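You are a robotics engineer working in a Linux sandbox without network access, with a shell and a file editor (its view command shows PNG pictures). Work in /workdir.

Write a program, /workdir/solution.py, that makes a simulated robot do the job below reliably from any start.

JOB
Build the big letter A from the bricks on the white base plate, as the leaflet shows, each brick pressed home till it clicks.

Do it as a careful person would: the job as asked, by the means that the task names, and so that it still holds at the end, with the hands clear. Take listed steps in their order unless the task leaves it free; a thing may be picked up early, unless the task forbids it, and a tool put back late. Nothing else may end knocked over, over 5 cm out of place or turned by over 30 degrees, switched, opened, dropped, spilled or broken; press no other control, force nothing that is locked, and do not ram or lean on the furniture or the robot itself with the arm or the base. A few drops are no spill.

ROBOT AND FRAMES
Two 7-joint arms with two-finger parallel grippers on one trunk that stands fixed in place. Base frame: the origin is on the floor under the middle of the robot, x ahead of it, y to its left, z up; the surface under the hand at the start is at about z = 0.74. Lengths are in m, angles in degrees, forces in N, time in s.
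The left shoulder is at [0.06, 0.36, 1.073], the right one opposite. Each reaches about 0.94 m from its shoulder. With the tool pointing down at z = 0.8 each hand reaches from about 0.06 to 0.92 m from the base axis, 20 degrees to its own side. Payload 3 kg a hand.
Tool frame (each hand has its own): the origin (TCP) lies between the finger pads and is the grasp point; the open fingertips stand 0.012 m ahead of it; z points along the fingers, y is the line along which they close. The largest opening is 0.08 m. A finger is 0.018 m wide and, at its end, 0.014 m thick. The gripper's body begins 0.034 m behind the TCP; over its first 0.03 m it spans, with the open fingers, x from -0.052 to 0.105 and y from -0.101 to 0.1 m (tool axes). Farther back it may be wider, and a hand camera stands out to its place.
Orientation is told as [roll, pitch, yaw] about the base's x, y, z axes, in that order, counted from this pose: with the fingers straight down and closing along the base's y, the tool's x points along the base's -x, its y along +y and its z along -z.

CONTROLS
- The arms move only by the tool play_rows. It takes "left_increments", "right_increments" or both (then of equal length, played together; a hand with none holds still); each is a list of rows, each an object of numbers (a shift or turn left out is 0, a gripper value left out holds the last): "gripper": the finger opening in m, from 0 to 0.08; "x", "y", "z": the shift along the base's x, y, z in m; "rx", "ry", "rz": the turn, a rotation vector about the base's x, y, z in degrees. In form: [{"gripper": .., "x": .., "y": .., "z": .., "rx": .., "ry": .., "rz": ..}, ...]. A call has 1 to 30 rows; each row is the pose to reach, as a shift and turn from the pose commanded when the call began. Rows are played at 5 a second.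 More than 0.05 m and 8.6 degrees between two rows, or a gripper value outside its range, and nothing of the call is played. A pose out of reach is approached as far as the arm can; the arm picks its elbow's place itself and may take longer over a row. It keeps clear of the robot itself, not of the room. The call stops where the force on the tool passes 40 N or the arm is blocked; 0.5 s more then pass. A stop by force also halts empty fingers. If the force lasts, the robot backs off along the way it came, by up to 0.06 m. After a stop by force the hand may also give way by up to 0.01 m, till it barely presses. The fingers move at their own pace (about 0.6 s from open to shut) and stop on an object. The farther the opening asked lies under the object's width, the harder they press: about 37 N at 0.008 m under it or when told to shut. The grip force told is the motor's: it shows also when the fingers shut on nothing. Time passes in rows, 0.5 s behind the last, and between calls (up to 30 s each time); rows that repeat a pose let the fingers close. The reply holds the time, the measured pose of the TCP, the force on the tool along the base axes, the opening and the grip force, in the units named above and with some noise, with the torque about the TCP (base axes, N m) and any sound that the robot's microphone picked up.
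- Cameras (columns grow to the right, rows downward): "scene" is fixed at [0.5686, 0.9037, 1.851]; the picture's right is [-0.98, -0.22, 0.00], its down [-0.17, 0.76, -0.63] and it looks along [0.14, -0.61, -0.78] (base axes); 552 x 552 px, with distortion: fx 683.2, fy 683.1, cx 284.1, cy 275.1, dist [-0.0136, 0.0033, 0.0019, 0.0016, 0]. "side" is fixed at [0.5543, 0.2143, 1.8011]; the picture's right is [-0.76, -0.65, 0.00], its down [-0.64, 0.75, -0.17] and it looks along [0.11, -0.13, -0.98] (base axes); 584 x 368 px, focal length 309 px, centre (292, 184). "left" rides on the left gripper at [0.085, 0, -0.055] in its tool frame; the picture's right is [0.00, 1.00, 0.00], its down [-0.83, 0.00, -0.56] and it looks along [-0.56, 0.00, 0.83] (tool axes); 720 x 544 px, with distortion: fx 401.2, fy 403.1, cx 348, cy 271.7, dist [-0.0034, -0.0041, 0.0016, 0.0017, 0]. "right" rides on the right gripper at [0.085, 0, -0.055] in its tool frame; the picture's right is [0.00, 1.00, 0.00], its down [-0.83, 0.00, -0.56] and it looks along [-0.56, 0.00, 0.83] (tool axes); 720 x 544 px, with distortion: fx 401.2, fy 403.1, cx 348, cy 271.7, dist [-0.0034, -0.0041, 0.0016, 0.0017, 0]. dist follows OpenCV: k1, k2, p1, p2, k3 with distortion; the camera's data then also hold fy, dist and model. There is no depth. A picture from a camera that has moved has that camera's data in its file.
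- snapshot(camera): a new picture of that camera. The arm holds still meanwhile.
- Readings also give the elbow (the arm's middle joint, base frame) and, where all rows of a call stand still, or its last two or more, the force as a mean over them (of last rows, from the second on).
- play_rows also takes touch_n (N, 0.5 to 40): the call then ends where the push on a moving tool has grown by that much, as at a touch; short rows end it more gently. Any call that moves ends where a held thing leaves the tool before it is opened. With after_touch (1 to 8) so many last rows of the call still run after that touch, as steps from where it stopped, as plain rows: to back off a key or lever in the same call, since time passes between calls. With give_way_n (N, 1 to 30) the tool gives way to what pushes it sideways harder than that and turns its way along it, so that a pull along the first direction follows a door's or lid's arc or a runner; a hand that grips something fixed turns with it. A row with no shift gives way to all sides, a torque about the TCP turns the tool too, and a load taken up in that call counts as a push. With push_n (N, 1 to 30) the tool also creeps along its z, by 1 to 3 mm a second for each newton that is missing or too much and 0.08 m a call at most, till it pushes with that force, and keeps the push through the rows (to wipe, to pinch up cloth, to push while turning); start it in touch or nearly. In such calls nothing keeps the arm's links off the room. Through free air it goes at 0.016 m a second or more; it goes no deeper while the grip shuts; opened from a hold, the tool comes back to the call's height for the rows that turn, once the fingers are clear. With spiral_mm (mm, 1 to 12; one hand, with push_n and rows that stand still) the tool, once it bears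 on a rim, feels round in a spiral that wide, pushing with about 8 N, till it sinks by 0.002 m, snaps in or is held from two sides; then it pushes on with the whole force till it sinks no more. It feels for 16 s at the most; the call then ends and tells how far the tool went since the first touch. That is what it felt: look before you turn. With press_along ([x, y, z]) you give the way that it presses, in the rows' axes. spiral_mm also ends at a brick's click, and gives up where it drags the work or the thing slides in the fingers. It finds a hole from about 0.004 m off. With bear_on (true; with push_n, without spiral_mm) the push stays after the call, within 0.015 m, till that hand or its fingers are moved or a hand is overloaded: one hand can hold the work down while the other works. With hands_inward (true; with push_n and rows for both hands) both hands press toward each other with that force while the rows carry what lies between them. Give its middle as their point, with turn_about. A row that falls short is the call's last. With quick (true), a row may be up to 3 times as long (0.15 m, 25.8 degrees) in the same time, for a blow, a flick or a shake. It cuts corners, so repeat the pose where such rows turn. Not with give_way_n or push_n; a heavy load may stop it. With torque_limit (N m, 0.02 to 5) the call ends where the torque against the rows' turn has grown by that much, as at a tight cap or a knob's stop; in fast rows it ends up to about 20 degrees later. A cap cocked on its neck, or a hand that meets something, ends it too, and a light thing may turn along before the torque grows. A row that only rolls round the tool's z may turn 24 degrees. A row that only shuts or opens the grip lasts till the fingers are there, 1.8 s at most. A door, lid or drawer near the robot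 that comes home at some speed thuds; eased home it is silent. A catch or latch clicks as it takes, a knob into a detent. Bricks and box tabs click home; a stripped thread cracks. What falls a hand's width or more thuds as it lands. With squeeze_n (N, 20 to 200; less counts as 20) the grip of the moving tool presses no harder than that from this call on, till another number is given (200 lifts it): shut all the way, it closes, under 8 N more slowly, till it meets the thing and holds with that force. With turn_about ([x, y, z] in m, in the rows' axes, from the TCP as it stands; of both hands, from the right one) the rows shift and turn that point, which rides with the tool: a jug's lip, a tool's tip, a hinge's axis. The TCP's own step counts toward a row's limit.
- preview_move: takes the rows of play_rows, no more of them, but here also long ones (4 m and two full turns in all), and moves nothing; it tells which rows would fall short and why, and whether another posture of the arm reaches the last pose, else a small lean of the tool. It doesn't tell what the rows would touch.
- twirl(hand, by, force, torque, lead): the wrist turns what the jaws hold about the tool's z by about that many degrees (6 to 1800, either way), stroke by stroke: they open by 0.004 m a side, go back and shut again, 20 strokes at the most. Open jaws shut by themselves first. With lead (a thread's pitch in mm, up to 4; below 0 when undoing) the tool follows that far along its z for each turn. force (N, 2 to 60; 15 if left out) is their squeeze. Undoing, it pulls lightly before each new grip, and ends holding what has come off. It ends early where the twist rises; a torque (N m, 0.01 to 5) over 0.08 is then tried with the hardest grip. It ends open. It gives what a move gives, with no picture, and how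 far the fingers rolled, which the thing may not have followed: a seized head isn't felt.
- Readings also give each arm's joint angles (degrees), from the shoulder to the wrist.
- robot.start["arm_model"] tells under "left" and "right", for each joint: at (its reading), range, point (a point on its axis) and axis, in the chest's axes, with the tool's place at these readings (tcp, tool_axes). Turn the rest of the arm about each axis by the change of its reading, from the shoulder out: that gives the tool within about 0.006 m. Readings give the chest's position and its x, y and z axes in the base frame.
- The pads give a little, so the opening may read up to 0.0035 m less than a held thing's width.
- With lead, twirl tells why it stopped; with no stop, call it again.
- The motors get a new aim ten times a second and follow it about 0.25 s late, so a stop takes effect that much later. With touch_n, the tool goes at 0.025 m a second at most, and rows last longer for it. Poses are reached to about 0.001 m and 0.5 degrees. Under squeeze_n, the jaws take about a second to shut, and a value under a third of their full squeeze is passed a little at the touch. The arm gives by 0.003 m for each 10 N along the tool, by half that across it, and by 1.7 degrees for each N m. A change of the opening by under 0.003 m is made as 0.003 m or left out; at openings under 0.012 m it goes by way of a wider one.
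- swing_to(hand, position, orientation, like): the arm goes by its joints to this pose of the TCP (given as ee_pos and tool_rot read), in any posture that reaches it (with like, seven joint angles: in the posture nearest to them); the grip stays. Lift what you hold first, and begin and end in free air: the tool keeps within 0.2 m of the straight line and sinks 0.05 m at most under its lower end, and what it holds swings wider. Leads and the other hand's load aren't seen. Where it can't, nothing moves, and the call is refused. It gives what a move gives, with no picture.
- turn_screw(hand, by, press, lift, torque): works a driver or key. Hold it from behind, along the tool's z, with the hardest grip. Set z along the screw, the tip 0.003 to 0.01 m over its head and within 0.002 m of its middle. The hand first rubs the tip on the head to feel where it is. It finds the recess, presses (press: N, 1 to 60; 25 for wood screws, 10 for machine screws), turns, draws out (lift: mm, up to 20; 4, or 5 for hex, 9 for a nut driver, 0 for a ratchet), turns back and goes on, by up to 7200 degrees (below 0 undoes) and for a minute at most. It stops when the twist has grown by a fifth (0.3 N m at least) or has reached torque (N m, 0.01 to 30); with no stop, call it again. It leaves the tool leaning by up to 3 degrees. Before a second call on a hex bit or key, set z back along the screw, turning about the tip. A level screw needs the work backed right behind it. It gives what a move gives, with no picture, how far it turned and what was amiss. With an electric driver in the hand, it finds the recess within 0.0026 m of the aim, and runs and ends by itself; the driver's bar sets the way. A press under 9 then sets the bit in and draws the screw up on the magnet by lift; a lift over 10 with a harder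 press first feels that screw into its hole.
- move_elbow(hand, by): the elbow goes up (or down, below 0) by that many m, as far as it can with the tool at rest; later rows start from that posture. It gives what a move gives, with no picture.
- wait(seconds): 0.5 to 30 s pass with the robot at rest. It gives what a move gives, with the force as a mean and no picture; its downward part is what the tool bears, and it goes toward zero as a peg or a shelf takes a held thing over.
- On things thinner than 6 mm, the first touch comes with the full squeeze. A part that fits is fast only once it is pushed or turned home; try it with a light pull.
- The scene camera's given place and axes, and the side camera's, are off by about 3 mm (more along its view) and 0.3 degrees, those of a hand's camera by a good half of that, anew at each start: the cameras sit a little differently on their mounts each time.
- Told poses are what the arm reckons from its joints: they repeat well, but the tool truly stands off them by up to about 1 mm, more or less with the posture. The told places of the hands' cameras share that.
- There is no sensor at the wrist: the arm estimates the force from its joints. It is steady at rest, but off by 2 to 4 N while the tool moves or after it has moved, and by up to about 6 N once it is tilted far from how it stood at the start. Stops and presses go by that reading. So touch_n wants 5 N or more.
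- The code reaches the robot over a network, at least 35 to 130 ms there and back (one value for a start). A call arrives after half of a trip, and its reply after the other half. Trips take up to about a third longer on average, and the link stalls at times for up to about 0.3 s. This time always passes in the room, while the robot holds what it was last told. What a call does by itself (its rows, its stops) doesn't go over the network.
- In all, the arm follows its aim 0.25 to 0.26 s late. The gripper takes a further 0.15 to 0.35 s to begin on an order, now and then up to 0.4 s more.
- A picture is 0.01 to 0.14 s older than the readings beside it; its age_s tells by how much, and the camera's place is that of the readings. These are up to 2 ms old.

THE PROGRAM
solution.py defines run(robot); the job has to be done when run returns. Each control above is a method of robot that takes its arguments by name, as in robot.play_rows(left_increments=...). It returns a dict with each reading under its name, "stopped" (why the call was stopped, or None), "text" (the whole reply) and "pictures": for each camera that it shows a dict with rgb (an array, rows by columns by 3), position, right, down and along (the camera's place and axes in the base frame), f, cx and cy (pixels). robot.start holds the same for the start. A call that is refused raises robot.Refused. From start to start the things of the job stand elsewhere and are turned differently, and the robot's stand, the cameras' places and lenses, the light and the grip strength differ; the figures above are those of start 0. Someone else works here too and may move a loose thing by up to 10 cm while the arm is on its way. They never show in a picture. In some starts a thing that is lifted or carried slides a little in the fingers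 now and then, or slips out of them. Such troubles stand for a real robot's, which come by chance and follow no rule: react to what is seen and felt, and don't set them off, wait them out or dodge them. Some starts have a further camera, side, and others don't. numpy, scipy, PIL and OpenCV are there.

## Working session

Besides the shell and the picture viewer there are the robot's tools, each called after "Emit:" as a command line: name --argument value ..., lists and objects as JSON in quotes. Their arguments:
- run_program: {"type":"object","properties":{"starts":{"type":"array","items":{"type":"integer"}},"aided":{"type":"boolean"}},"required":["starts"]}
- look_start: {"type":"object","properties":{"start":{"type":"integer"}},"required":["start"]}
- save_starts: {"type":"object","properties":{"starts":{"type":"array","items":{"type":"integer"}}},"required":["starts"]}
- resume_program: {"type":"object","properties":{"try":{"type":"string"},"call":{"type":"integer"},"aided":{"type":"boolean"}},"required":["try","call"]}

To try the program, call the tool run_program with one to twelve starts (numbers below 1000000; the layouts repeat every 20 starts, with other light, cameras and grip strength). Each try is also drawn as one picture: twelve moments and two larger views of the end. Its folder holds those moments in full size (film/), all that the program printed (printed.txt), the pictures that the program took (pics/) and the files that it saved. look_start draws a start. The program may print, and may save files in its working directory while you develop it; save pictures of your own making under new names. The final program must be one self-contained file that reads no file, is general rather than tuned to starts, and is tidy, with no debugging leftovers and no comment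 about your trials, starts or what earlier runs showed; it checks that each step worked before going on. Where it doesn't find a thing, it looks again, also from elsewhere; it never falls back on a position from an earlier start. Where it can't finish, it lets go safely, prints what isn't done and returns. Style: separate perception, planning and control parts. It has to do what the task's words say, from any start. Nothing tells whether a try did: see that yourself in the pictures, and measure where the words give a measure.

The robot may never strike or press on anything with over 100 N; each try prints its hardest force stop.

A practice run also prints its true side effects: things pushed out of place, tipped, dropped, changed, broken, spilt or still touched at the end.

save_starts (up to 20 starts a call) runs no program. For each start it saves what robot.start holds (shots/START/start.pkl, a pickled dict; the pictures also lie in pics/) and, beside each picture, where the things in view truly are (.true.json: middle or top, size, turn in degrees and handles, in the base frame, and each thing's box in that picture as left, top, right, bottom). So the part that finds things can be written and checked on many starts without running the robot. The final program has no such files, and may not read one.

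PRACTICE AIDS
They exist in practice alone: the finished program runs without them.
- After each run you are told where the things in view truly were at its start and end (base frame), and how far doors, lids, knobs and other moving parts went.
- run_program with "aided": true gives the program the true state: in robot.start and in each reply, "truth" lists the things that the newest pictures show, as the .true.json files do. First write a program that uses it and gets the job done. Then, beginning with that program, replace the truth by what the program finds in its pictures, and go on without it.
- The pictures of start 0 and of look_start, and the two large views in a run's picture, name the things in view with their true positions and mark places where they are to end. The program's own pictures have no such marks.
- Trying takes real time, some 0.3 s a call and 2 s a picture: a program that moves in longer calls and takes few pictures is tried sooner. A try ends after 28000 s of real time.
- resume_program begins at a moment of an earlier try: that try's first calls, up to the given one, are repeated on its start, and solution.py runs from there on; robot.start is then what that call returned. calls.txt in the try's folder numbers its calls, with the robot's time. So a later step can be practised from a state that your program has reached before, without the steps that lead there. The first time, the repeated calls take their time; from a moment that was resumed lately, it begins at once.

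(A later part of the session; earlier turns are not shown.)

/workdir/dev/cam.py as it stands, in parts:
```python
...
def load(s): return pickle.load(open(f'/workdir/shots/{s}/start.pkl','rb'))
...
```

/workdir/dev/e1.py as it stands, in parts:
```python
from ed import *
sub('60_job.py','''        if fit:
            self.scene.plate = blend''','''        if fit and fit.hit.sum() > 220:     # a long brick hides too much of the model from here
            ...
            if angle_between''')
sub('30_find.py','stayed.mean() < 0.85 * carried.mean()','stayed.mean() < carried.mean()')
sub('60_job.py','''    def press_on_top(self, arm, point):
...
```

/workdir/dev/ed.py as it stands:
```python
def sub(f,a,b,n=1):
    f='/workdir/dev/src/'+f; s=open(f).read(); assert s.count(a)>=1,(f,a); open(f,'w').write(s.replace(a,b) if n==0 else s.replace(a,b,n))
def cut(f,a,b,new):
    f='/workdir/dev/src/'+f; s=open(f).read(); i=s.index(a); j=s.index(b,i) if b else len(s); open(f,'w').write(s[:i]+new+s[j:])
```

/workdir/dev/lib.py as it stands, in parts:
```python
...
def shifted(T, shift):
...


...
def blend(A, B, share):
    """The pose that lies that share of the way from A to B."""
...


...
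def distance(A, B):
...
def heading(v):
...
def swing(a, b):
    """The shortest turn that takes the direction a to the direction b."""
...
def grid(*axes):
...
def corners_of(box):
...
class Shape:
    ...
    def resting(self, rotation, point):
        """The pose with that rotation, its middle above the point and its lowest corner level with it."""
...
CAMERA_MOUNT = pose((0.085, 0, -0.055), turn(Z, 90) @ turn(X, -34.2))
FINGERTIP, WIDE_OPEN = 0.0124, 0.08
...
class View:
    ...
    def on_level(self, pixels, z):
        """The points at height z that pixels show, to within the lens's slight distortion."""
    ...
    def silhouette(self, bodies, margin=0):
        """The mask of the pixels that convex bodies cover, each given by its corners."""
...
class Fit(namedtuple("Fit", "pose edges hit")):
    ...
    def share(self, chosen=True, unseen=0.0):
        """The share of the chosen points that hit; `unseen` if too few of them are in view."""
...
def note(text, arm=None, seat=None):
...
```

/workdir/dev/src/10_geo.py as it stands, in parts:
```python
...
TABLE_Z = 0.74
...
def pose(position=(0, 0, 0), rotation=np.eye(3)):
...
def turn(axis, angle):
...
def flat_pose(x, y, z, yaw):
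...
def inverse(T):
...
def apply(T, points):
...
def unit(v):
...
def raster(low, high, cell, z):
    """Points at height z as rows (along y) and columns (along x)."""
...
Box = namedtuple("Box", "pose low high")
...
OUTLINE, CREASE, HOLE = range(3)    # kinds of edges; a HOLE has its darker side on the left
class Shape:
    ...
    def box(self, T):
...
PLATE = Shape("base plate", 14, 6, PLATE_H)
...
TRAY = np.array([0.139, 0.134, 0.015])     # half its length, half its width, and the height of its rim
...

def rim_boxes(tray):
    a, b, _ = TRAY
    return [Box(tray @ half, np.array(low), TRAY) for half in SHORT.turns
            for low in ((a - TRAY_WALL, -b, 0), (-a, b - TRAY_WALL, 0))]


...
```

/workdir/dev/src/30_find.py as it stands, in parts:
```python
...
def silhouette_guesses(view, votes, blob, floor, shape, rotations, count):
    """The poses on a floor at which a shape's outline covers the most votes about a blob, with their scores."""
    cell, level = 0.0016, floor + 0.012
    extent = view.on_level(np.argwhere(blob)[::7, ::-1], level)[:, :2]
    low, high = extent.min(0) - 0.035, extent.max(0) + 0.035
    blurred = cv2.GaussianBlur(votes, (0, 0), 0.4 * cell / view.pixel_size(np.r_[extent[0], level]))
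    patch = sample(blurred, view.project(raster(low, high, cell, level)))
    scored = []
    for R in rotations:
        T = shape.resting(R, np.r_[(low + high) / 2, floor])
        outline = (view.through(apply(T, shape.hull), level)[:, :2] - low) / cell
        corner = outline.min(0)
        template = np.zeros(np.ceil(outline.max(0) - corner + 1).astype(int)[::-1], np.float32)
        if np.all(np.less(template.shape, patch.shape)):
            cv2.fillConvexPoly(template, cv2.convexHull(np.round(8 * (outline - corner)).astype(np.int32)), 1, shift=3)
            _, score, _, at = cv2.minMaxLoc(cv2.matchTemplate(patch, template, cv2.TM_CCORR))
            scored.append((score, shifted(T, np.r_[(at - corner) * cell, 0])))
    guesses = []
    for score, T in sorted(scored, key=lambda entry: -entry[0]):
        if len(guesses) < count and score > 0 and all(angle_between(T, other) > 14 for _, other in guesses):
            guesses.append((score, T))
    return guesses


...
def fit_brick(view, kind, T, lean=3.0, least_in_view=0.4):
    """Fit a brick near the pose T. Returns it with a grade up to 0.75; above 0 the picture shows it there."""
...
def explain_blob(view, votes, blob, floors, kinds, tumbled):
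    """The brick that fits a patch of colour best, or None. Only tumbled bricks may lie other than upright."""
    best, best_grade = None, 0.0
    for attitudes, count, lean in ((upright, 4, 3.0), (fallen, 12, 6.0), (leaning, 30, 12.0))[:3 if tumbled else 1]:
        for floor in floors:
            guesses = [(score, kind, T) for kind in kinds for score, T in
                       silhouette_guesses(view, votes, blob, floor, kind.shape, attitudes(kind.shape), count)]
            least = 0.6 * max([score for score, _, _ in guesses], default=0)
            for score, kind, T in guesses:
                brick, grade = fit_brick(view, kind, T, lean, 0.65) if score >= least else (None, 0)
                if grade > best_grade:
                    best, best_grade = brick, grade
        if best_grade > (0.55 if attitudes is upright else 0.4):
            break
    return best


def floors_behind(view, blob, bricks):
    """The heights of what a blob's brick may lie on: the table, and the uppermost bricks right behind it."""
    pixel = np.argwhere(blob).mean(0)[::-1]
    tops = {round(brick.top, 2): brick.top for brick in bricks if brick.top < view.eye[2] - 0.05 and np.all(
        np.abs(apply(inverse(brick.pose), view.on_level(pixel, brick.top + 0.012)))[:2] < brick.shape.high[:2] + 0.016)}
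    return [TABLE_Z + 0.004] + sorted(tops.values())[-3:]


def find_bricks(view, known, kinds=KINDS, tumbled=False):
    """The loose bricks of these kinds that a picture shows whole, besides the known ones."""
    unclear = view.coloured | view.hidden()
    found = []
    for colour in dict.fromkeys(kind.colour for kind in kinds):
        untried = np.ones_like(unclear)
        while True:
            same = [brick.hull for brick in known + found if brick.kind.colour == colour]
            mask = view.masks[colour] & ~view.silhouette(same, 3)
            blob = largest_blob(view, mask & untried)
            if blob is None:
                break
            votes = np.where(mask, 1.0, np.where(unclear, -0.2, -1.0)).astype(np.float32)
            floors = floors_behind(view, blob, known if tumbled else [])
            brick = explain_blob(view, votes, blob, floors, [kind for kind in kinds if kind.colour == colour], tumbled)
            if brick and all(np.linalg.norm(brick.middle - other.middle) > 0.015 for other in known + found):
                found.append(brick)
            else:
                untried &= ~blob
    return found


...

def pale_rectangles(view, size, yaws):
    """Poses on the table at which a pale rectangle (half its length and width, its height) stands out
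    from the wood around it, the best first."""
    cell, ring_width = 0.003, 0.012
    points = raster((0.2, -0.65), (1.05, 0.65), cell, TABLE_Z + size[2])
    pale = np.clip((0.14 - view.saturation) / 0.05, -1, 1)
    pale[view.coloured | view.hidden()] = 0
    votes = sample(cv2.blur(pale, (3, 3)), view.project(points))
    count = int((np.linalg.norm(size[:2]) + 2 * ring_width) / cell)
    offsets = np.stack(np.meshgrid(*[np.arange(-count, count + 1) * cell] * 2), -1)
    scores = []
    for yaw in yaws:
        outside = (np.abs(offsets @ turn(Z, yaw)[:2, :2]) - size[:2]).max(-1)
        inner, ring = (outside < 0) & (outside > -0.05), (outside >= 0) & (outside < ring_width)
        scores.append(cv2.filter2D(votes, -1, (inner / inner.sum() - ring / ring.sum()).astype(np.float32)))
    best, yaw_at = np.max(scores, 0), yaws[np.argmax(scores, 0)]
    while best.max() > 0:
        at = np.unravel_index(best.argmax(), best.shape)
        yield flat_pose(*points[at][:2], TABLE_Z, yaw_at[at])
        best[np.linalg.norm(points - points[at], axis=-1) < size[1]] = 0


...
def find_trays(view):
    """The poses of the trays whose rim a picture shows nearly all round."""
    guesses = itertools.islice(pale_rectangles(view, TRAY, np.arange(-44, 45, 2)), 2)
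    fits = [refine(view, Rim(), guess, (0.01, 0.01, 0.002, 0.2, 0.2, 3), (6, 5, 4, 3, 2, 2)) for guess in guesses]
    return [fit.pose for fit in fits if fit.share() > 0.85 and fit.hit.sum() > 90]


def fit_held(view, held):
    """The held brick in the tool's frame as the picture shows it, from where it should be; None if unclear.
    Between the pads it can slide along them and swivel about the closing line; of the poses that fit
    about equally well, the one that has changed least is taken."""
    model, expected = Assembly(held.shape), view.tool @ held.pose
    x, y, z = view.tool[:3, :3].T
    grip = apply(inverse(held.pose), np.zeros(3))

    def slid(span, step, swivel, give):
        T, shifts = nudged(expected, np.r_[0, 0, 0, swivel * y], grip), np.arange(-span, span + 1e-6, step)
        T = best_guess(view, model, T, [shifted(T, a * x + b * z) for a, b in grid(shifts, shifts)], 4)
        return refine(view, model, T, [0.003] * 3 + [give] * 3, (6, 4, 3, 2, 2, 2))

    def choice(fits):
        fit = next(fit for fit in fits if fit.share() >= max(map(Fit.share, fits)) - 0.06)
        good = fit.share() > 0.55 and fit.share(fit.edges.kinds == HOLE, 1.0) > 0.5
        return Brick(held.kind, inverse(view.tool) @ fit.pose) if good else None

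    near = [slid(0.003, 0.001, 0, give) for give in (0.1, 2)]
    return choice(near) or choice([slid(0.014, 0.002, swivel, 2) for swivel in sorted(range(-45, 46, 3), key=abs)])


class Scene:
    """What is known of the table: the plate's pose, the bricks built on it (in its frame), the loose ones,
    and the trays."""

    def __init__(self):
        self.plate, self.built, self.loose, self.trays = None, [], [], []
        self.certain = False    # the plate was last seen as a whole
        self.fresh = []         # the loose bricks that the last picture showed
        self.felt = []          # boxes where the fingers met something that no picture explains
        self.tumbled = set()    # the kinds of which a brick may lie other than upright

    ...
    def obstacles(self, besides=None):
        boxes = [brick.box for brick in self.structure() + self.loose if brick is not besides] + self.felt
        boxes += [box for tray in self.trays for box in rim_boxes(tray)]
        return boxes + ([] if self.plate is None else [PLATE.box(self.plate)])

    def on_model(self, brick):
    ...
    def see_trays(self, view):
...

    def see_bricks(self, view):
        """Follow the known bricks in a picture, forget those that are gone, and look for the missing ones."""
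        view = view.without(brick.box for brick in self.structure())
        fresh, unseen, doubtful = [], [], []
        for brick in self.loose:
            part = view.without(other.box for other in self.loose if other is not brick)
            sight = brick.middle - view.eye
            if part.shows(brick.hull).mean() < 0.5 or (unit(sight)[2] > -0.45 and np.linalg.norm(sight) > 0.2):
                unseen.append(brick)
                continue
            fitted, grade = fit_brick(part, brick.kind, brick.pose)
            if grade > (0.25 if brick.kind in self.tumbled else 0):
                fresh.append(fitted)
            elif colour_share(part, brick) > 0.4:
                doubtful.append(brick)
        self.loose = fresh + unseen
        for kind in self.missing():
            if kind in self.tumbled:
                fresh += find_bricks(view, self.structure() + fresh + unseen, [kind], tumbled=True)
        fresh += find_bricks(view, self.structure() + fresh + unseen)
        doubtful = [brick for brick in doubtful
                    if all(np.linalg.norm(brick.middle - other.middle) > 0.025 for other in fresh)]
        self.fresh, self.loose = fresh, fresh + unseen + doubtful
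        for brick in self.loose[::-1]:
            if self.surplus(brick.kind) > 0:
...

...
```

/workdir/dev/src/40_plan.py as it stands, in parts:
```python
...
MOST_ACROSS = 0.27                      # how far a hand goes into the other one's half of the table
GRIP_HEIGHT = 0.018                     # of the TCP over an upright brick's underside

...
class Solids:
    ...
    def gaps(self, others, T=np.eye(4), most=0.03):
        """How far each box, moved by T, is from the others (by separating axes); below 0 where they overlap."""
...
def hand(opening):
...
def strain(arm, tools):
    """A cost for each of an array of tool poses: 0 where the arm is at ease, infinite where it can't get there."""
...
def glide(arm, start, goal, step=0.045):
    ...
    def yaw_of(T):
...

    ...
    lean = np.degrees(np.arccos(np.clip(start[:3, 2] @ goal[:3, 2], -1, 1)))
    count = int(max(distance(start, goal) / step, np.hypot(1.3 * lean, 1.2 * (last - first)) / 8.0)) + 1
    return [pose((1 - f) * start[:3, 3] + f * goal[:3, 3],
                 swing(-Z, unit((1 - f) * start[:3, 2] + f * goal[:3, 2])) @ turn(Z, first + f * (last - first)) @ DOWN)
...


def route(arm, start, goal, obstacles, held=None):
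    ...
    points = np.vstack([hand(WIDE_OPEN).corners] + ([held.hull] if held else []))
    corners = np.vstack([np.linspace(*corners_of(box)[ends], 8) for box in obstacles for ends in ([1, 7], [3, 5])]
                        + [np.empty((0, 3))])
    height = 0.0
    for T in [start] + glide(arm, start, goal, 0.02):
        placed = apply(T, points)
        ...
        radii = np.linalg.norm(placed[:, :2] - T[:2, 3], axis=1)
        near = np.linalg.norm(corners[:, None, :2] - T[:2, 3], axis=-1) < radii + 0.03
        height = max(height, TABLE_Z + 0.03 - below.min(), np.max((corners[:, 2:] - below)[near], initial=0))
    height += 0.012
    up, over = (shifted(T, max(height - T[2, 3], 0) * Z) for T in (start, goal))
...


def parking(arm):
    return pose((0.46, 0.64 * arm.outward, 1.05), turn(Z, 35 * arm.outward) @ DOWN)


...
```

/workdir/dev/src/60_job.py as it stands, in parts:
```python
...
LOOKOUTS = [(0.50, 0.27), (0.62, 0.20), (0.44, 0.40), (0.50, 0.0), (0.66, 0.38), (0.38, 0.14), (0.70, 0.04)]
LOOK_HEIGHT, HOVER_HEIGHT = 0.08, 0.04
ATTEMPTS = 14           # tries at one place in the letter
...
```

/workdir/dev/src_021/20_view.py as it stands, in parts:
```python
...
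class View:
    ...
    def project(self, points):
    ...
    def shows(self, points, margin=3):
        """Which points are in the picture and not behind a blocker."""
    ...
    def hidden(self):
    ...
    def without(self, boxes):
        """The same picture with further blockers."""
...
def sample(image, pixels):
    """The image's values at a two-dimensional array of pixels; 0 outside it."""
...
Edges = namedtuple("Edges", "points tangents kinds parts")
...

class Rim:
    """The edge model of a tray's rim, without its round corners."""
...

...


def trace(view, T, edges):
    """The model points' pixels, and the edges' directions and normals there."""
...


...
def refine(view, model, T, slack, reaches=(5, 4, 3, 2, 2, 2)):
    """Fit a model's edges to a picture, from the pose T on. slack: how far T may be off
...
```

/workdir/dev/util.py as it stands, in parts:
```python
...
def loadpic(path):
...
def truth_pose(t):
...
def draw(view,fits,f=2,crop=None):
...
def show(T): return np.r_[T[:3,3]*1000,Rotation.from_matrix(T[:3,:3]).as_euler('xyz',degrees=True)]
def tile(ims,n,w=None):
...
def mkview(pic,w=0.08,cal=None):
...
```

View /workdir/dev/a.png

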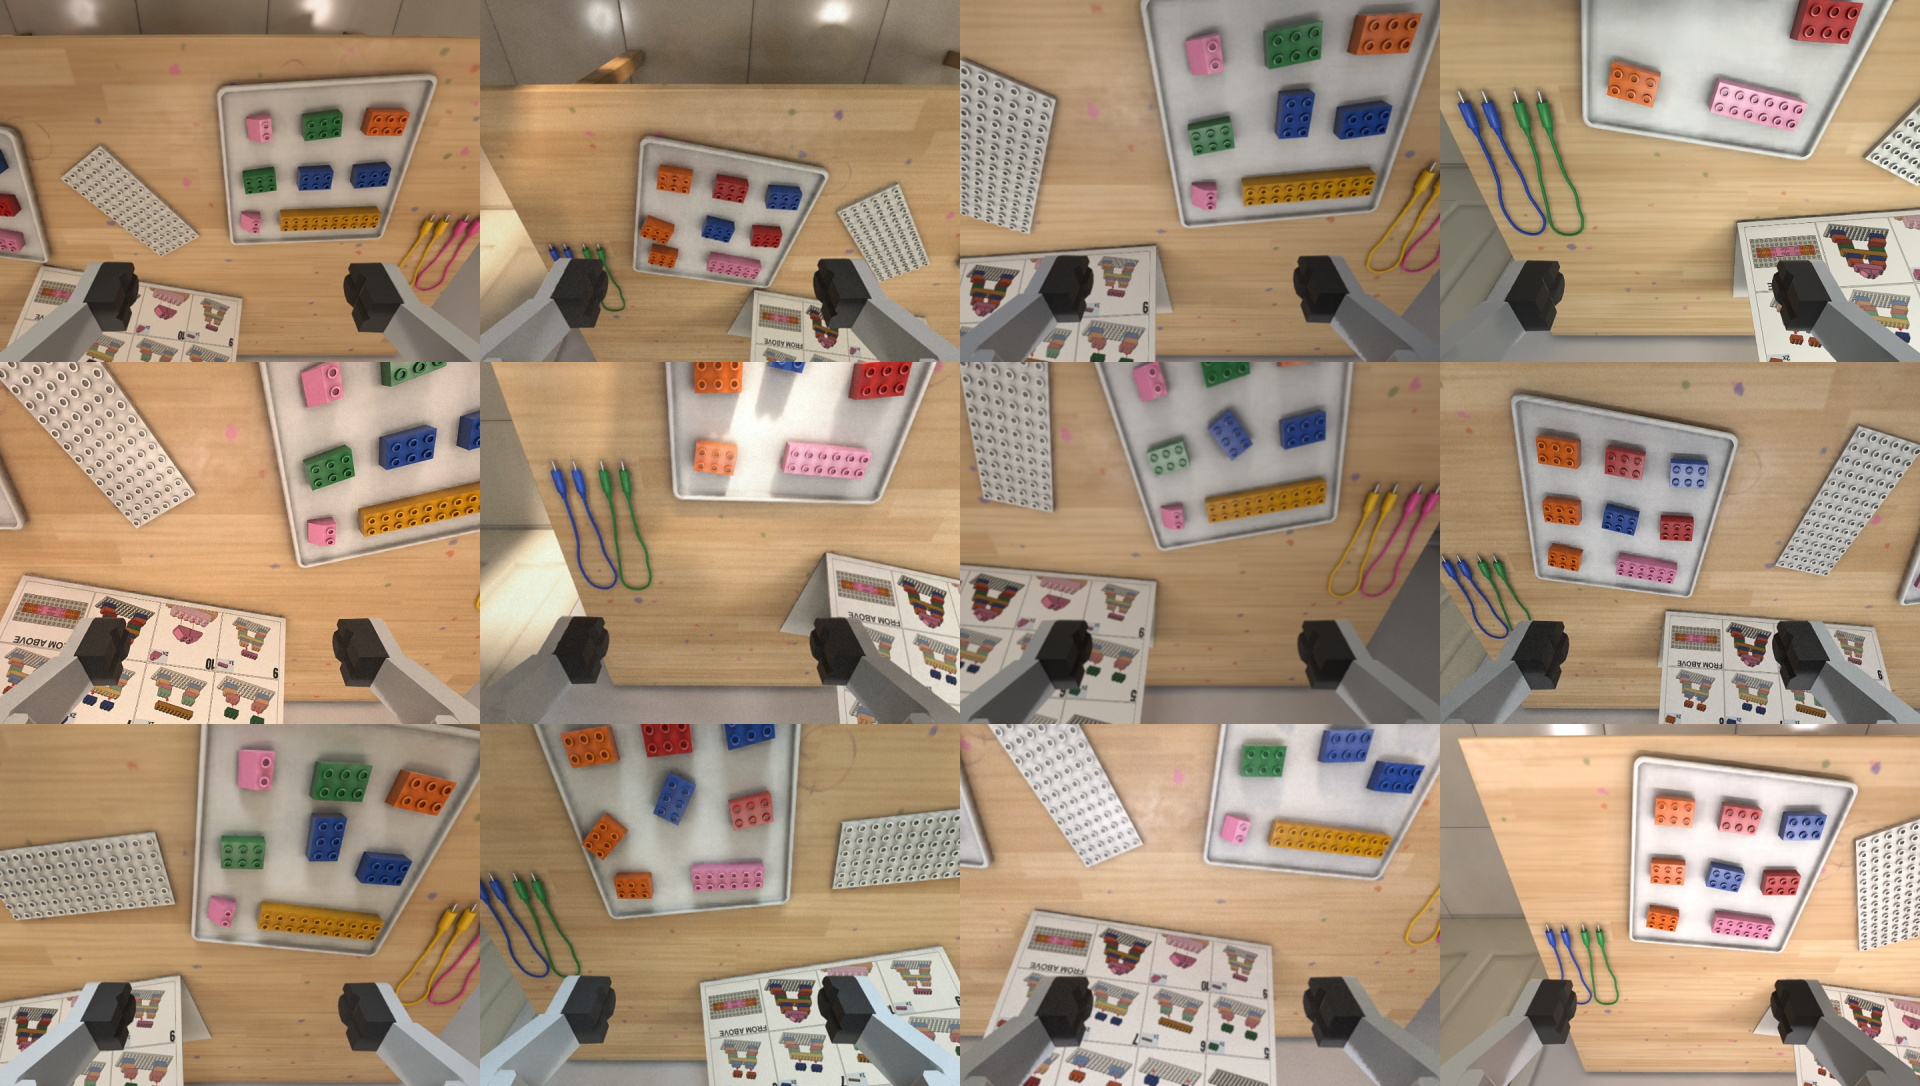

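```bash
cd /workdir/dev; cp -r src src_026; cat > e2.py <<'EOF'
from ed import *
sub('10_geo.py','''

def rim_boxes(tray):''','''LEAFLET = np.array([0.1485, 0.21, 0.0])    # half its height and half its width
LEAFLET_STAND = pose(rotation=turn(Y, -60)) @ pose(LEAFLET[0] * X)     # its middle, from that of its lower edge


def rim_boxes(tray):''')
cut('20_view.py','class Rim:','def trace(','''class Border:
    """The edge model of a rectangle (half its sides, and its height) without its corners: a tray's rim, the leaflet."""
    pivot = np.zeros(3)

    def __init__(self, size):
        corners = size * [(1, 1, 1), (-1, 1, 1), (-1, -1, 1), (1, -1, 1)]
        self.points = np.vstack([np.linspace(a, b, 40)[3:-3] for a, b in zip(corners, np.roll(corners, -1, 0))])
        self.tangents = np.repeat(unit(np.roll(corners, -1, 0) - corners), 34, 0)

    def edges(self, view, T):
        keep = view.shows(apply(T, self.points))
        return Edges(self.points[keep], self.tangents[keep], np.full(keep.sum(), OUTLINE), np.flatnonzero(keep) // 34)


''')
sub('30_find.py','refine(view, Rim(), guess,','refine(view, Border(TRAY), guess,')
sub('30_find.py','''def pale_rectangles(view, size, yaws):''','''def paleness(view):
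    """A picture of votes: 1 for white and grey, -1 for wood, 0 for what is coloured or hidden."""
    pale = np.clip((0.14 - view.saturation) / 0.05, -1, 1)
    return cv2.blur(np.where(view.coloured | view.hidden(), 0, pale), (3, 3))


def pale_rectangles(view, size, yaws):''')
sub('30_find.py','''    pale = np.clip((0.14 - view.saturation) / 0.05, -1, 1)
    pale[view.coloured | view.hidden()] = 0
    votes = sample(cv2.blur(pale, (3, 3)), view.project(points))
''','''    votes = sample(paleness(view), view.project(points))
''')
sub('30_find.py','''def fit_held(view, held):''','''def find_leaflet(view):
    """The leaflet's pose, if a picture shows its lower edge and one of its sides; else None."""
    model, votes = Border(LEAFLET), paleness(view)
    outwards = 0.01 * np.cross(model.tangents, Z)
    inner, outer = (apply(LEAFLET_STAND, model.points + side * outwards)[::2] for side in (-1, 1))
    feet = raster((0.6, -0.35), (1.15, 0.35), 0.01, TABLE_Z).reshape(-1, 1, 3)
    yaws = np.arange(-36, 37, 3)
    inside, outside = (np.array([sample(votes, view.project(feet + points @ turn(Z, yaw).T)) for yaw in yaws])
                       for points in (inner, outer))
    scores = np.minimum(inside, -outside).sum(-1) + 0.3 * (inside - outside).sum(-1)
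    best_yaw, best_foot = np.unravel_index(scores.argmax(), scores.shape)
    guess = flat_pose(*feet[best_foot, 0], yaws[best_yaw]) @ LEAFLET_STAND
    fit = refine(view, model, guess, (0.01, 0.01, 0.001, 0.5, 0.5, 3), (12, 9, 6, 4, 3, 2))
    lower_edge = fit.edges.parts == 1
    note(f"    leaflet {scores.max():.0f} {fit.hit[lower_edge].sum()}/{lower_edge.sum()} {fit.hit[~lower_edge].sum()}/{(~lower_edge).sum()}")
    return fit


def fit_held(view, held):''')
EOF
python e2.py; bash build.sh; cat > t27.py <<'EOF'
from util import *
import time
ims=[]
for s in range(int(sys.argv[1]),int(sys.argv[2])):
    for c in ('left','right'):
        v=mkview(loadpic(f'/workdir/shots/{s}/pics/000_{c}.png'))
        tr=json.load(open(f'/workdir/shots/{s}/pics/000_scene.true.json'))['things']
        pl=[t for t in tr if 'plate' in t['name']]
        sc=Scene(); sc.see_trays(v)
        if pl: sc.plate=truth_pose(pl[0])
        t=time.process_time()
        fit=find_leaflet(v.without([Box(t_,-TRAY*(1,1,0),TRAY) for t_ in sc.trays]+([PLATE.box(sc.plate)] if pl else [])))
        foot=fit.pose@inverse(LEAFLET_STAND)
        print(s,c,show(foot),round(time.process_time()-t,1), pl and pl[0]['centre'])
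        ims.append(draw(v,[fit],1))
cv2.imwrite('a.png',tile(ims,5,390))
EOF
export OMP_NUM_THREADS=1 OPENBLAS_NUM_THREADS=1; timeout 500 python t27.py 0 10 | paste - - | cut -c1-170
```

```text
[0]     leaflet 33 19/20 13/21	0 left [950.07  66.2  740.52  -0.11   0.04 -16.09] 0.8 [0.741, 0.082, 0.745]
[0]     leaflet 12 5/9 9/14	0 right [938.68  68.4  740.19   0.18   0.05 -10.26] 0.8 [0.741, 0.082, 0.745]
[0]     leaflet 29 24/24 12/12	1 left [816.95 105.48 740.1    0.07  -0.01  -1.5 ] 0.8 [0.658, 0.074, 0.745]
[0]     leaflet 16 15/15 17/17	1 right [815.06 105.19 740.11  -0.04   0.02  -1.53] 0.9 [0.658, 0.074, 0.745]
[0]     leaflet 39 31/31 34/34	2 left [765.1    8.21 740.     0.    -0.02   0.72] 0.9 [0.612, -0.015, 0.745]
[0]     leaflet 28 28/28 30/30	2 right [764.2    7.68 739.98  -0.    -0.05   0.05] 0.8 [0.612, -0.015, 0.745]
[0]     leaflet 27 33/34 0/0	3 left [1137.13  319.58  740.19   -0.02    0.02    0.32] 0.9 [0.606, -0.004, 0.745]
[0]     leaflet 28 21/21 20/20	3 right [777.36 -28.48 740.08   0.    -0.02   5.5 ] 0.9 [0.606, -0.004, 0.745]
[0]     leaflet 49 34/34 45/45	4 left [844.67  -1.51 740.66  -0.44  -0.03   6.22] 0.9 [0.595, 0.007, 0.745]
[0]     leaflet 19 16/16 20/20	4 right [851.04   2.22 740.17   0.07  -0.01   6.99] 0.9 [0.595, 0.007, 0.745]
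[0]     leaflet 39 34/34 17/23	5 left [744.75 -35.91 740.4   -0.1    0.06 -13.25] 0.9 [0.489, -0.069, 0.745]
[0]     leaflet 23 34/34 1/9	5 right [1086.21 -348.79  739.72    0.01   -0.01   -0.06] 0.9 [0.489, -0.069, 0.745]
[0]     leaflet 33 33/34 25/25	6 left [857.1  -19.98 740.03  -0.14  -0.02   0.77] 0.9 [0.64, 0.041, 0.745]
[0]     leaflet 23 27/27 19/19	6 right [859.1  -20.32 740.09   0.03  -0.02   1.45] 0.9 [0.64, 0.041, 0.745]
[0]     leaflet 35 28/28 25/25	7 left [812.59 -90.65 740.03   0.05  -0.    -6.51] 1.0 [0.576, -0.041, 0.745]
[0]     leaflet 38 22/22 28/28	7 right [809.99 -89.86 740.68   0.46   0.07  -5.83] 0.9 [0.576, -0.041, 0.745]
[0]     leaflet 32 23/23 16/16	8 left [813.15  44.75 740.12  -0.11  -0.02   8.86] 0.9 [0.626, 0.005, 0.745]
[0]     leaflet 32 27/27 21/21	8 right [811.97  44.82 740.13   0.04  -0.01   8.96] 0.9 [0.626, 0.005, 0.745]
[0]     leaflet 33 34/34 30/32	9 left [840.33  36.76 739.92  -0.08  -0.01   4.19] 1.0 [0.67, 0.035, 0.745]
[0]     leaflet 16 12/12 13/13	9 right [845.32  41.88 740.09   0.15  -0.02   4.7 ] 0.9 [0.67, 0.035, 0.745]
```

View /workdir/dev/a.png

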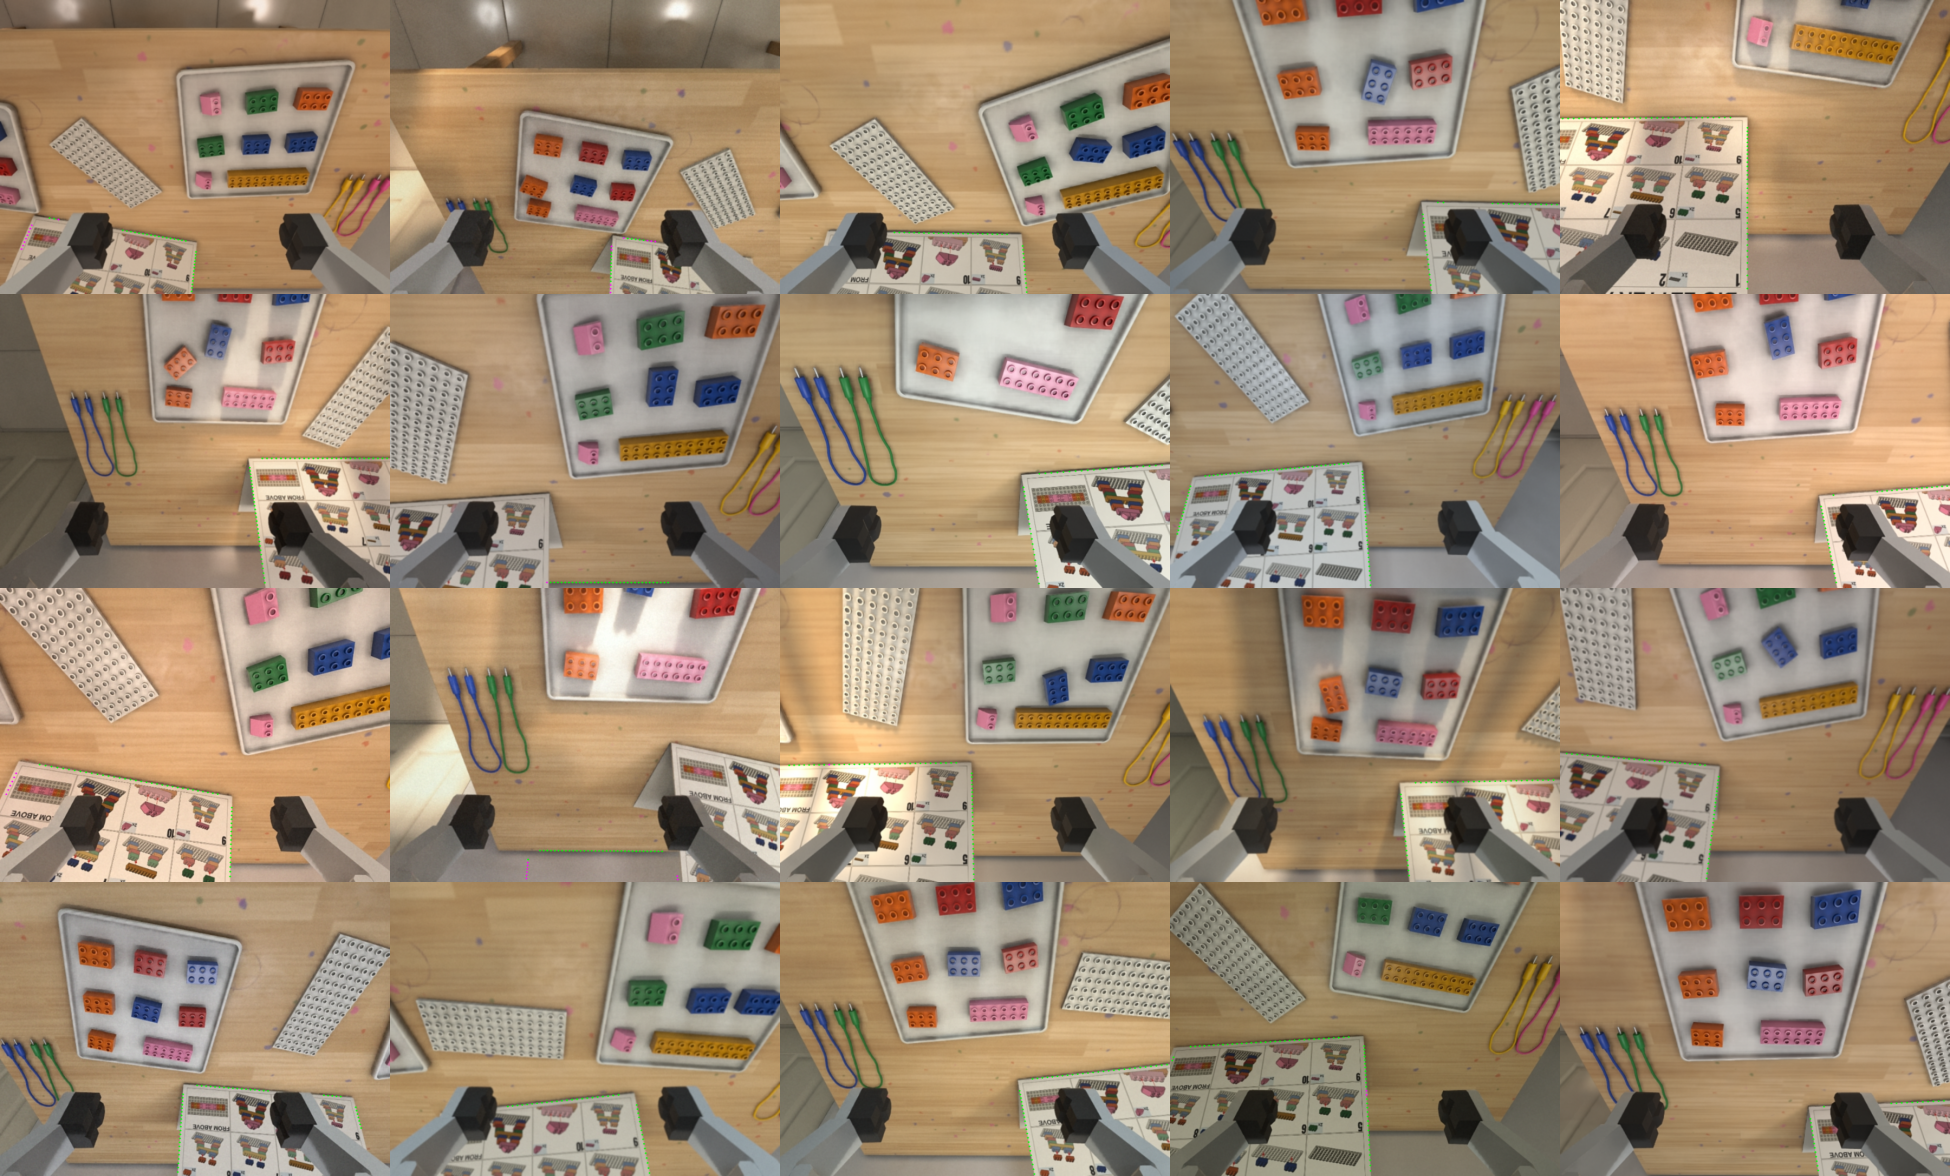

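```bash
cd /workdir/dev; cat > e3.py <<'EOF'
from ed import *
cut('30_find.py','def find_leaflet(view):','def fit_held(','''def find_leaflet(view, plate):
    """The pose of the leaflet behind the plate, if a picture shows its lower edge and one of its sides; else None."""
    model, votes = Border(LEAFLET), paleness(view)
    outwards = 0.01 * np.cross(model.tangents, Z)
    feet = raster(plate[:2, 3] + (0.08, -0.2), plate[:2, 3] + (0.36, 0.2), 0.008, TABLE_Z).reshape(-1, 1, 3)
    stands = [flat_pose(0, 0, 0, yaw) @ LEAFLET_STAND for yaw in range(-36, 37, 2)]
    inside, outside = (np.array([sample(votes, view.project(feet + apply(stand, points[::2]))) for stand in stands])
                       for points in (model.points - outwards, model.points + outwards))
    scores = np.sum(np.minimum(inside, -outside) + 0.3 * (inside - outside), -1)
    stand, foot = np.unravel_index(scores.argmax(), scores.shape)
    fit = refine(view, model, shifted(stands[stand], feet[foot, 0]), (0.01, 0.01, 0.001, 0.5, 0.5, 3), (12, 9, 6, 4, 3, 2))
    lower_edge = fit.edges.parts == 1
    note(f"    leaflet {scores.max():.0f} {fit.hit[lower_edge].sum()}/{lower_edge.sum()} {fit.hit[~lower_edge].sum()}/{(~lower_edge).sum()} {np.round((fit.pose @ inverse(LEAFLET_STAND))[:2, 3], 3)} {heading(fit.pose[:, 0]):.0f}")
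    return fit.pose if fit.share(lower_edge) > 0.8 and fit.hit[~lower_edge].sum() >= 10 else None


''')
sub('30_find.py','''    """What is known of the table: the plate's pose, the bricks built on it (in its frame), the loose ones,
    and the trays."""''','''    """What is known of the table: the plate's pose, the bricks built on it (in its frame), the loose ones,
    the trays and the leaflet."""''')
sub('30_find.py','self.plate, self.built, self.loose, self.trays = None, [], [], []','self.plate, self.built, self.loose, self.trays, self.leaflet = None, [], [], [], None')
sub('30_find.py','''        return boxes + ([] if self.plate is None else [PLATE.box(self.plate)])
''','''        boxes += [] if self.leaflet is None else [Box(self.leaflet, -LEAFLET - 0.005, LEAFLET + 0.005)]
        return boxes + ([] if self.plate is None else [PLATE.box(self.plate)])
''')
sub('30_find.py','''    def see_bricks(self, view):''','''    def see_leaflet(self, view):
        if self.leaflet is None and self.plate is not None:
            pale_things = [Box(tray, -TRAY, TRAY) for tray in self.trays] + [PLATE.box(self.plate)]
            self.leaflet = find_leaflet(view.without(pale_things), self.plate)

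    def see_bricks(self, view):''')
# templates for tall poses, floors, coverage
sub('30_find.py','''    scored = []
    for R in rotations:
        T = shape.resting(R, np.r_[(low + high) / 2, floor])
''','''    pixel, scored = np.argwhere(blob).mean(0)[::-1], []
    for R in rotations:
        height = apply(shape.resting(R, floor * Z), shape.centre)[2]
        T = shape.resting(R, np.r_[view.on_level(pixel, height)[:2], floor])
''')
sub('30_find.py','''                brick, grade = fit_brick(view, kind, T, lean, 0.65) if score >= least else (None, 0)
''','''                brick, grade = fit_brick(view, kind, T, lean, 0.65) if score >= least else (None, 0)
                if tumbled and grade > best_grade:
                    grade -= 0.6 * np.mean(~view.silhouette([brick.hull], 3)[blob])
''')
cut('30_find.py','def floors_behind(','def find_bricks(','''def floors_behind(view, blob, bricks):
    """The heights of what a blob's brick may lie on: the table, and the uppermost bricks right behind it."""
    pixels = np.argwhere(blob)[::23, ::-1]

    def behind(brick):
        points = apply(inverse(brick.pose), view.on_level(pixels, brick.top + 0.012))
        return np.any(np.all(np.abs(points[:, :2]) < brick.shape.high[:2] + 0.004, 1))

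    tops = {round(brick.top, 2): brick.top for brick in bricks if brick.top < view.eye[2] - 0.05 and behind(brick)}
    return [TABLE_Z + 0.004] + sorted(tops.values())[-3:]


''')
# planning
sub('40_plan.py','''    count = int(max(distance(start, goal) / step, np.hypot(1.3 * lean, 1.2 * (last - first)) / 8.0)) + 1
''','''    count = 1 + int(max(distance(start, goal) / step, (start[2, 3] - goal[2, 3]) / MOST_DESCENT,
                        np.hypot(1.3 * lean, 1.2 * (last - first)) / 8.0))
''')
sub('40_plan.py','''GRIP_HEIGHT = 0.018 ''','''MOST_DESCENT = 0.016                    # in one row
GRIP_HEIGHT = 0.018 ''')
sub('40_plan.py','''    corners = np.vstack([np.linspace(*corners_of(box)[ends], 8) for box in obstacles for ends in ([1, 7], [3, 5])]
                        + [np.empty((0, 3))])
    height = 0.0
''','''    filled = np.vstack([TABLE_Z * Z] + [apply(T, grid(*(np.linspace(a, b, 2 + int((b - a) / 0.035)) for a, b in zip(low, high))))
                                        for T, low, high in obstacles])
    tall, height = filled[filled[:, 2] > TABLE_Z + 0.03], 0.0
''')
sub('40_plan.py','''        near = np.linalg.norm(corners[:, None, :2] - T[:2, 3], axis=-1) < radii + 0.03
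        height = max(height, TABLE_Z + 0.03 - below.min(), np.max((corners[:, 2:] - below)[near], initial=0))
''','''        near = np.linalg.norm(tall[:, None, :2] - T[:2, 3], axis=-1) < radii + 0.03
        height = max(height, TABLE_Z + 0.03 - below.min(), np.max((tall[:, 2:] - below)[near], initial=0))
''')
sub('40_plan.py','''def parking(arm):''','''def above(pick, opening, obstacles):
    """A pose, raised till the hand is well clear there."""
    while hand(opening).gaps(obstacles, pick).min() < 0.008:
        pick = shifted(pick, 0.01 * Z)
    return pick


def sighting(arm, pick, obstacles):
    """The pose from which the open hand looks at what it goes for: drawn back along the fingers,
    and less tilted than the grasp if the camera would look too flatly."""
    level = pose(pick[:3, 3], swing(pick[:3, 2], -Z) @ pick[:3, :3])
    tools = np.array([blend(pick, level, share) @ pose((0.02, 0, -LOOK_HEIGHT)) for share in (0, 0.35, 0.7, 1)])
    flat = (tools @ CAMERA_MOUNT)[:, 2, 2] > -0.45
    return above(tools[np.argmax(np.isfinite(strain(arm, tools)) & ~flat)], WIDE_OPEN, obstacles)


def parking(arm):''')
sub('40_plan.py','''GRIP_HEIGHT = 0.018 ''','''LOOK_HEIGHT = 0.08                      # how far before a brick the hand stops for a look
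GRIP_HEIGHT = 0.018 ''')
sub('60_job.py','LOOK_HEIGHT, HOVER_HEIGHT = 0.08, 0.04','HOVER_HEIGHT = 0.04')
EOF
python e3.py; bash build.sh; cd ..; grep -h "not as aimed" runs/02[45]_*/notes.txt | sed 's/^\[[0-9]*\] *//' | head -30; grep -h "SETBACK\|target gone" runs/02[45]_*/notes.txt
```

```text
not as aimed at stage 1: fresh True 0.085 8
not as aimed at stage 1: fresh True 0.082 3
[246] SETBACK the left arm was held up: it fell short
[458] SETBACK no way was found to take a pink sloped 2x2 brick
[123]     target gone
[284]     target gone
[153]     target gone
[212] SETBACK the yellow 2x10 brick can't be built in as it is held
[219] SETBACK no way was found to take a yellow 2x10 brick
```

```bash
cd /workdir; grep -l "SETBACK" runs/02[45]_*/notes.txt; grep -n -B14 -A12 "SETBACK the left arm was held" runs/02[45]_*/notes.txt | cut -d/ -f2- | cut -c1-260; grep -n -B6 -A10 "SETBACK no way was found to take a pink" runs/02[45]_*/notes.txt | cut -d/ -f2- | cut -c1-260
```

```text
runs/024_start56/notes.txt
runs/025_start63/notes.txt
runs/025_start74/notes.txt
024_start56/notes.txt-121-left joints allow a turn about the tool's z of: [210.0, -120.0]
024_start56/notes.txt-122-chest position: [0.0001, 0.0, 1.0727]
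024_start56/notes.txt-123-chest axes: [[1.0, 0.0, -0.0001], [0.0, 1.0, 0.0], [0.0001, 0.0, 1.0]]
024_start56/notes.txt-124-    touch              [-11.    7.1  14.5] [-0.1 -0.1 -0. ] [ 0.  -0.2  0.7] 
024_start56/notes.txt-125-    pressed            [-12.6   7.7   3.1] [ 0.1  0.1 -0. ] [ 0.5 -2.1  2.6] 
024_start56/notes.txt-126-    pressed            [-11.8   7.2   0.3] [ 0.1 -0.2 -0.1] [-0.1 -0.4 21.8] 
024_start56/notes.txt-127-    pressed            [-11.8   7.2   0.3] [-0.  -0.2 -0.1] [-2.4  2.4 33.8] 
024_start56/notes.txt-128-    pressed            [-11.7   7.1   0.3] [-0.  -0.2 -0.1] [-3.5  2.8 35.7] 
024_start56/notes.txt-129-[246]     short 25.5 0.3 ht_grasp_force: 0.1
024_start56/notes.txt-130-right_joint angles: [-56.4, -34.7, 21.7, 153.1, 13.9, 60.4, -190.2]
024_start56/notes.txt-131-right_elbow: [0.0211, -0.2461, 1.3761]
024_start56/notes.txt-132-left joints allow a turn about the tool's z of: [220.0, -130.0]
024_start56/notes.txt-133-chest position: [-0.0, 0.0002, 1.0731]
024_start56/notes.txt-134-chest axes: [[1.0, 0.0, 0.0001], [0.0, 1.0, 0.0], [-0.0001, 0.0, 1.0]]
024_start56/notes.txt:135:[246] SETBACK the left arm was held up: it fell short
024_start56/notes.txt-136-[252]     view left [0.5  0.27 1.08] missing []
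024_start56/notes.txt-137-[253]     find_build None None
024_start56/notes.txt-138-[255]     view right [ 0.5  -0.27  1.08] missing []
024_start56/notes.txt-139-[256]     find_build 0.97 [-2.9  1.5  1.8]
024_start56/notes.txt-140-[256]     unwinding right [-84.3, -49.1, 75.1, 117.4, 39.2, 100.8, -24.4]
024_start56/notes.txt-141-[258]     at home [-86.4, -51.8, 74.6, 128.2, 51.0, 77.8, -35.4]
024_start56/notes.txt-142-[259]     unwound [1.3, -8.6, 0.6, 132.8, 0.3, 55.5, 2.0]
024_start56/notes.txt-143-[267] yellow 2x10 brick: right BUILD cost 0.2 open 0.056 hold [ 0.  0. 18.] from [ 0.703 -0.096  0.841] tilt 0 to [ 0.703 -0.095  0.843] tilt 0
024_start56/notes.txt-144-[273]     stayed? 229 0.018 0.084
024_start56/notes.txt-145-    touch              [-0.4  0.1 -1.5] [-0.1  0.1  0. ] [ 0.5 -0.6  0.6] stop
024_start56/notes.txt-146-[280]     heard click in play_rows
024_start56/notes.txt-147-    pressed            [-0.4  0.4 -1.9] [-0.4 -0.2  0. ] [-2.4 -2.4 19.4] 
024_start56/notes.txt-231-[452]     find_build 0.62 [ 8.4 -4.5 -1.3]
024_start56/notes.txt-232-[452]     unwinding right [19.4, -48.4, -48.3, 150.8, -36.1, 70.4, 31.7]
024_start56/notes.txt-233-[454]     at home [60.6, -15.3, -56.2, 132.0, -15.1, 57.6, 13.6]
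024_start56/notes.txt-234-[455]     unwound [2.0, -8.6, 0.0, 132.7, -0.1, 55.7, 2.1]
024_start56/notes.txt-235-[457]     view right [ 0.5  -0.27  1.08] missing ['pinksloped 2x2']
024_start56/notes.txt-236-[458]     find_build 0.95 [-8.9  4.9  2. ]
024_start56/notes.txt:237:[458] SETBACK no way was found to take a pink sloped 2x2 brick
024_start56/notes.txt-238-[466] pink sloped 2x2 brick: left BUILD cost 3.1 open 0.056 hold [-2.  0. 19.] from [0.694 0.098 0.764] tilt 11 to [ 0.714 -0.102  0.92 ] tilt 10
024_start56/notes.txt-239-[472]     follow 0.88 563 [ 0.5 -0.2 -0.4] 0.2
024_start56/notes.txt-240-    ready: seen seat - aimed (tool axes) [ 0.39 -0.21 -0.52] [-0.01 -0.02  0.02] hits 444 0.81
024_start56/notes.txt-241-    above              [ 0.1 -0.4  6. ] [-0.1  0.1  0. ] [ 1.4 -0.4  1.1] 
024_start56/notes.txt-242-    pressed            [ 0.2 -0.1  2.1] [ 0.1 -0.  -0. ] [ 0.9  0.5 11.6] 
024_start56/notes.txt-243-[477]     heard click in play_rows
024_start56/notes.txt-244-    pressed            [0.3 0.1 0.4] [-0.1 -0.2 -0. ] [ 0.3  0.7 15.6] 
024_start56/notes.txt-245-    eased              [0.2 0.1 0.4] [-0.2 -0.3 -0. ] [ 1.1 -0.6  2. ] 
024_start56/notes.txt-246-    after: seen seat - tool (tool axes) [0.38 0.08 0.28] [ 0.07  0.22 -0.03] hits 486 0.82
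024_start56/notes.txt-247-[482]     follow 0.83 574 [ 0.   0.1 -0. ] 0.1
```

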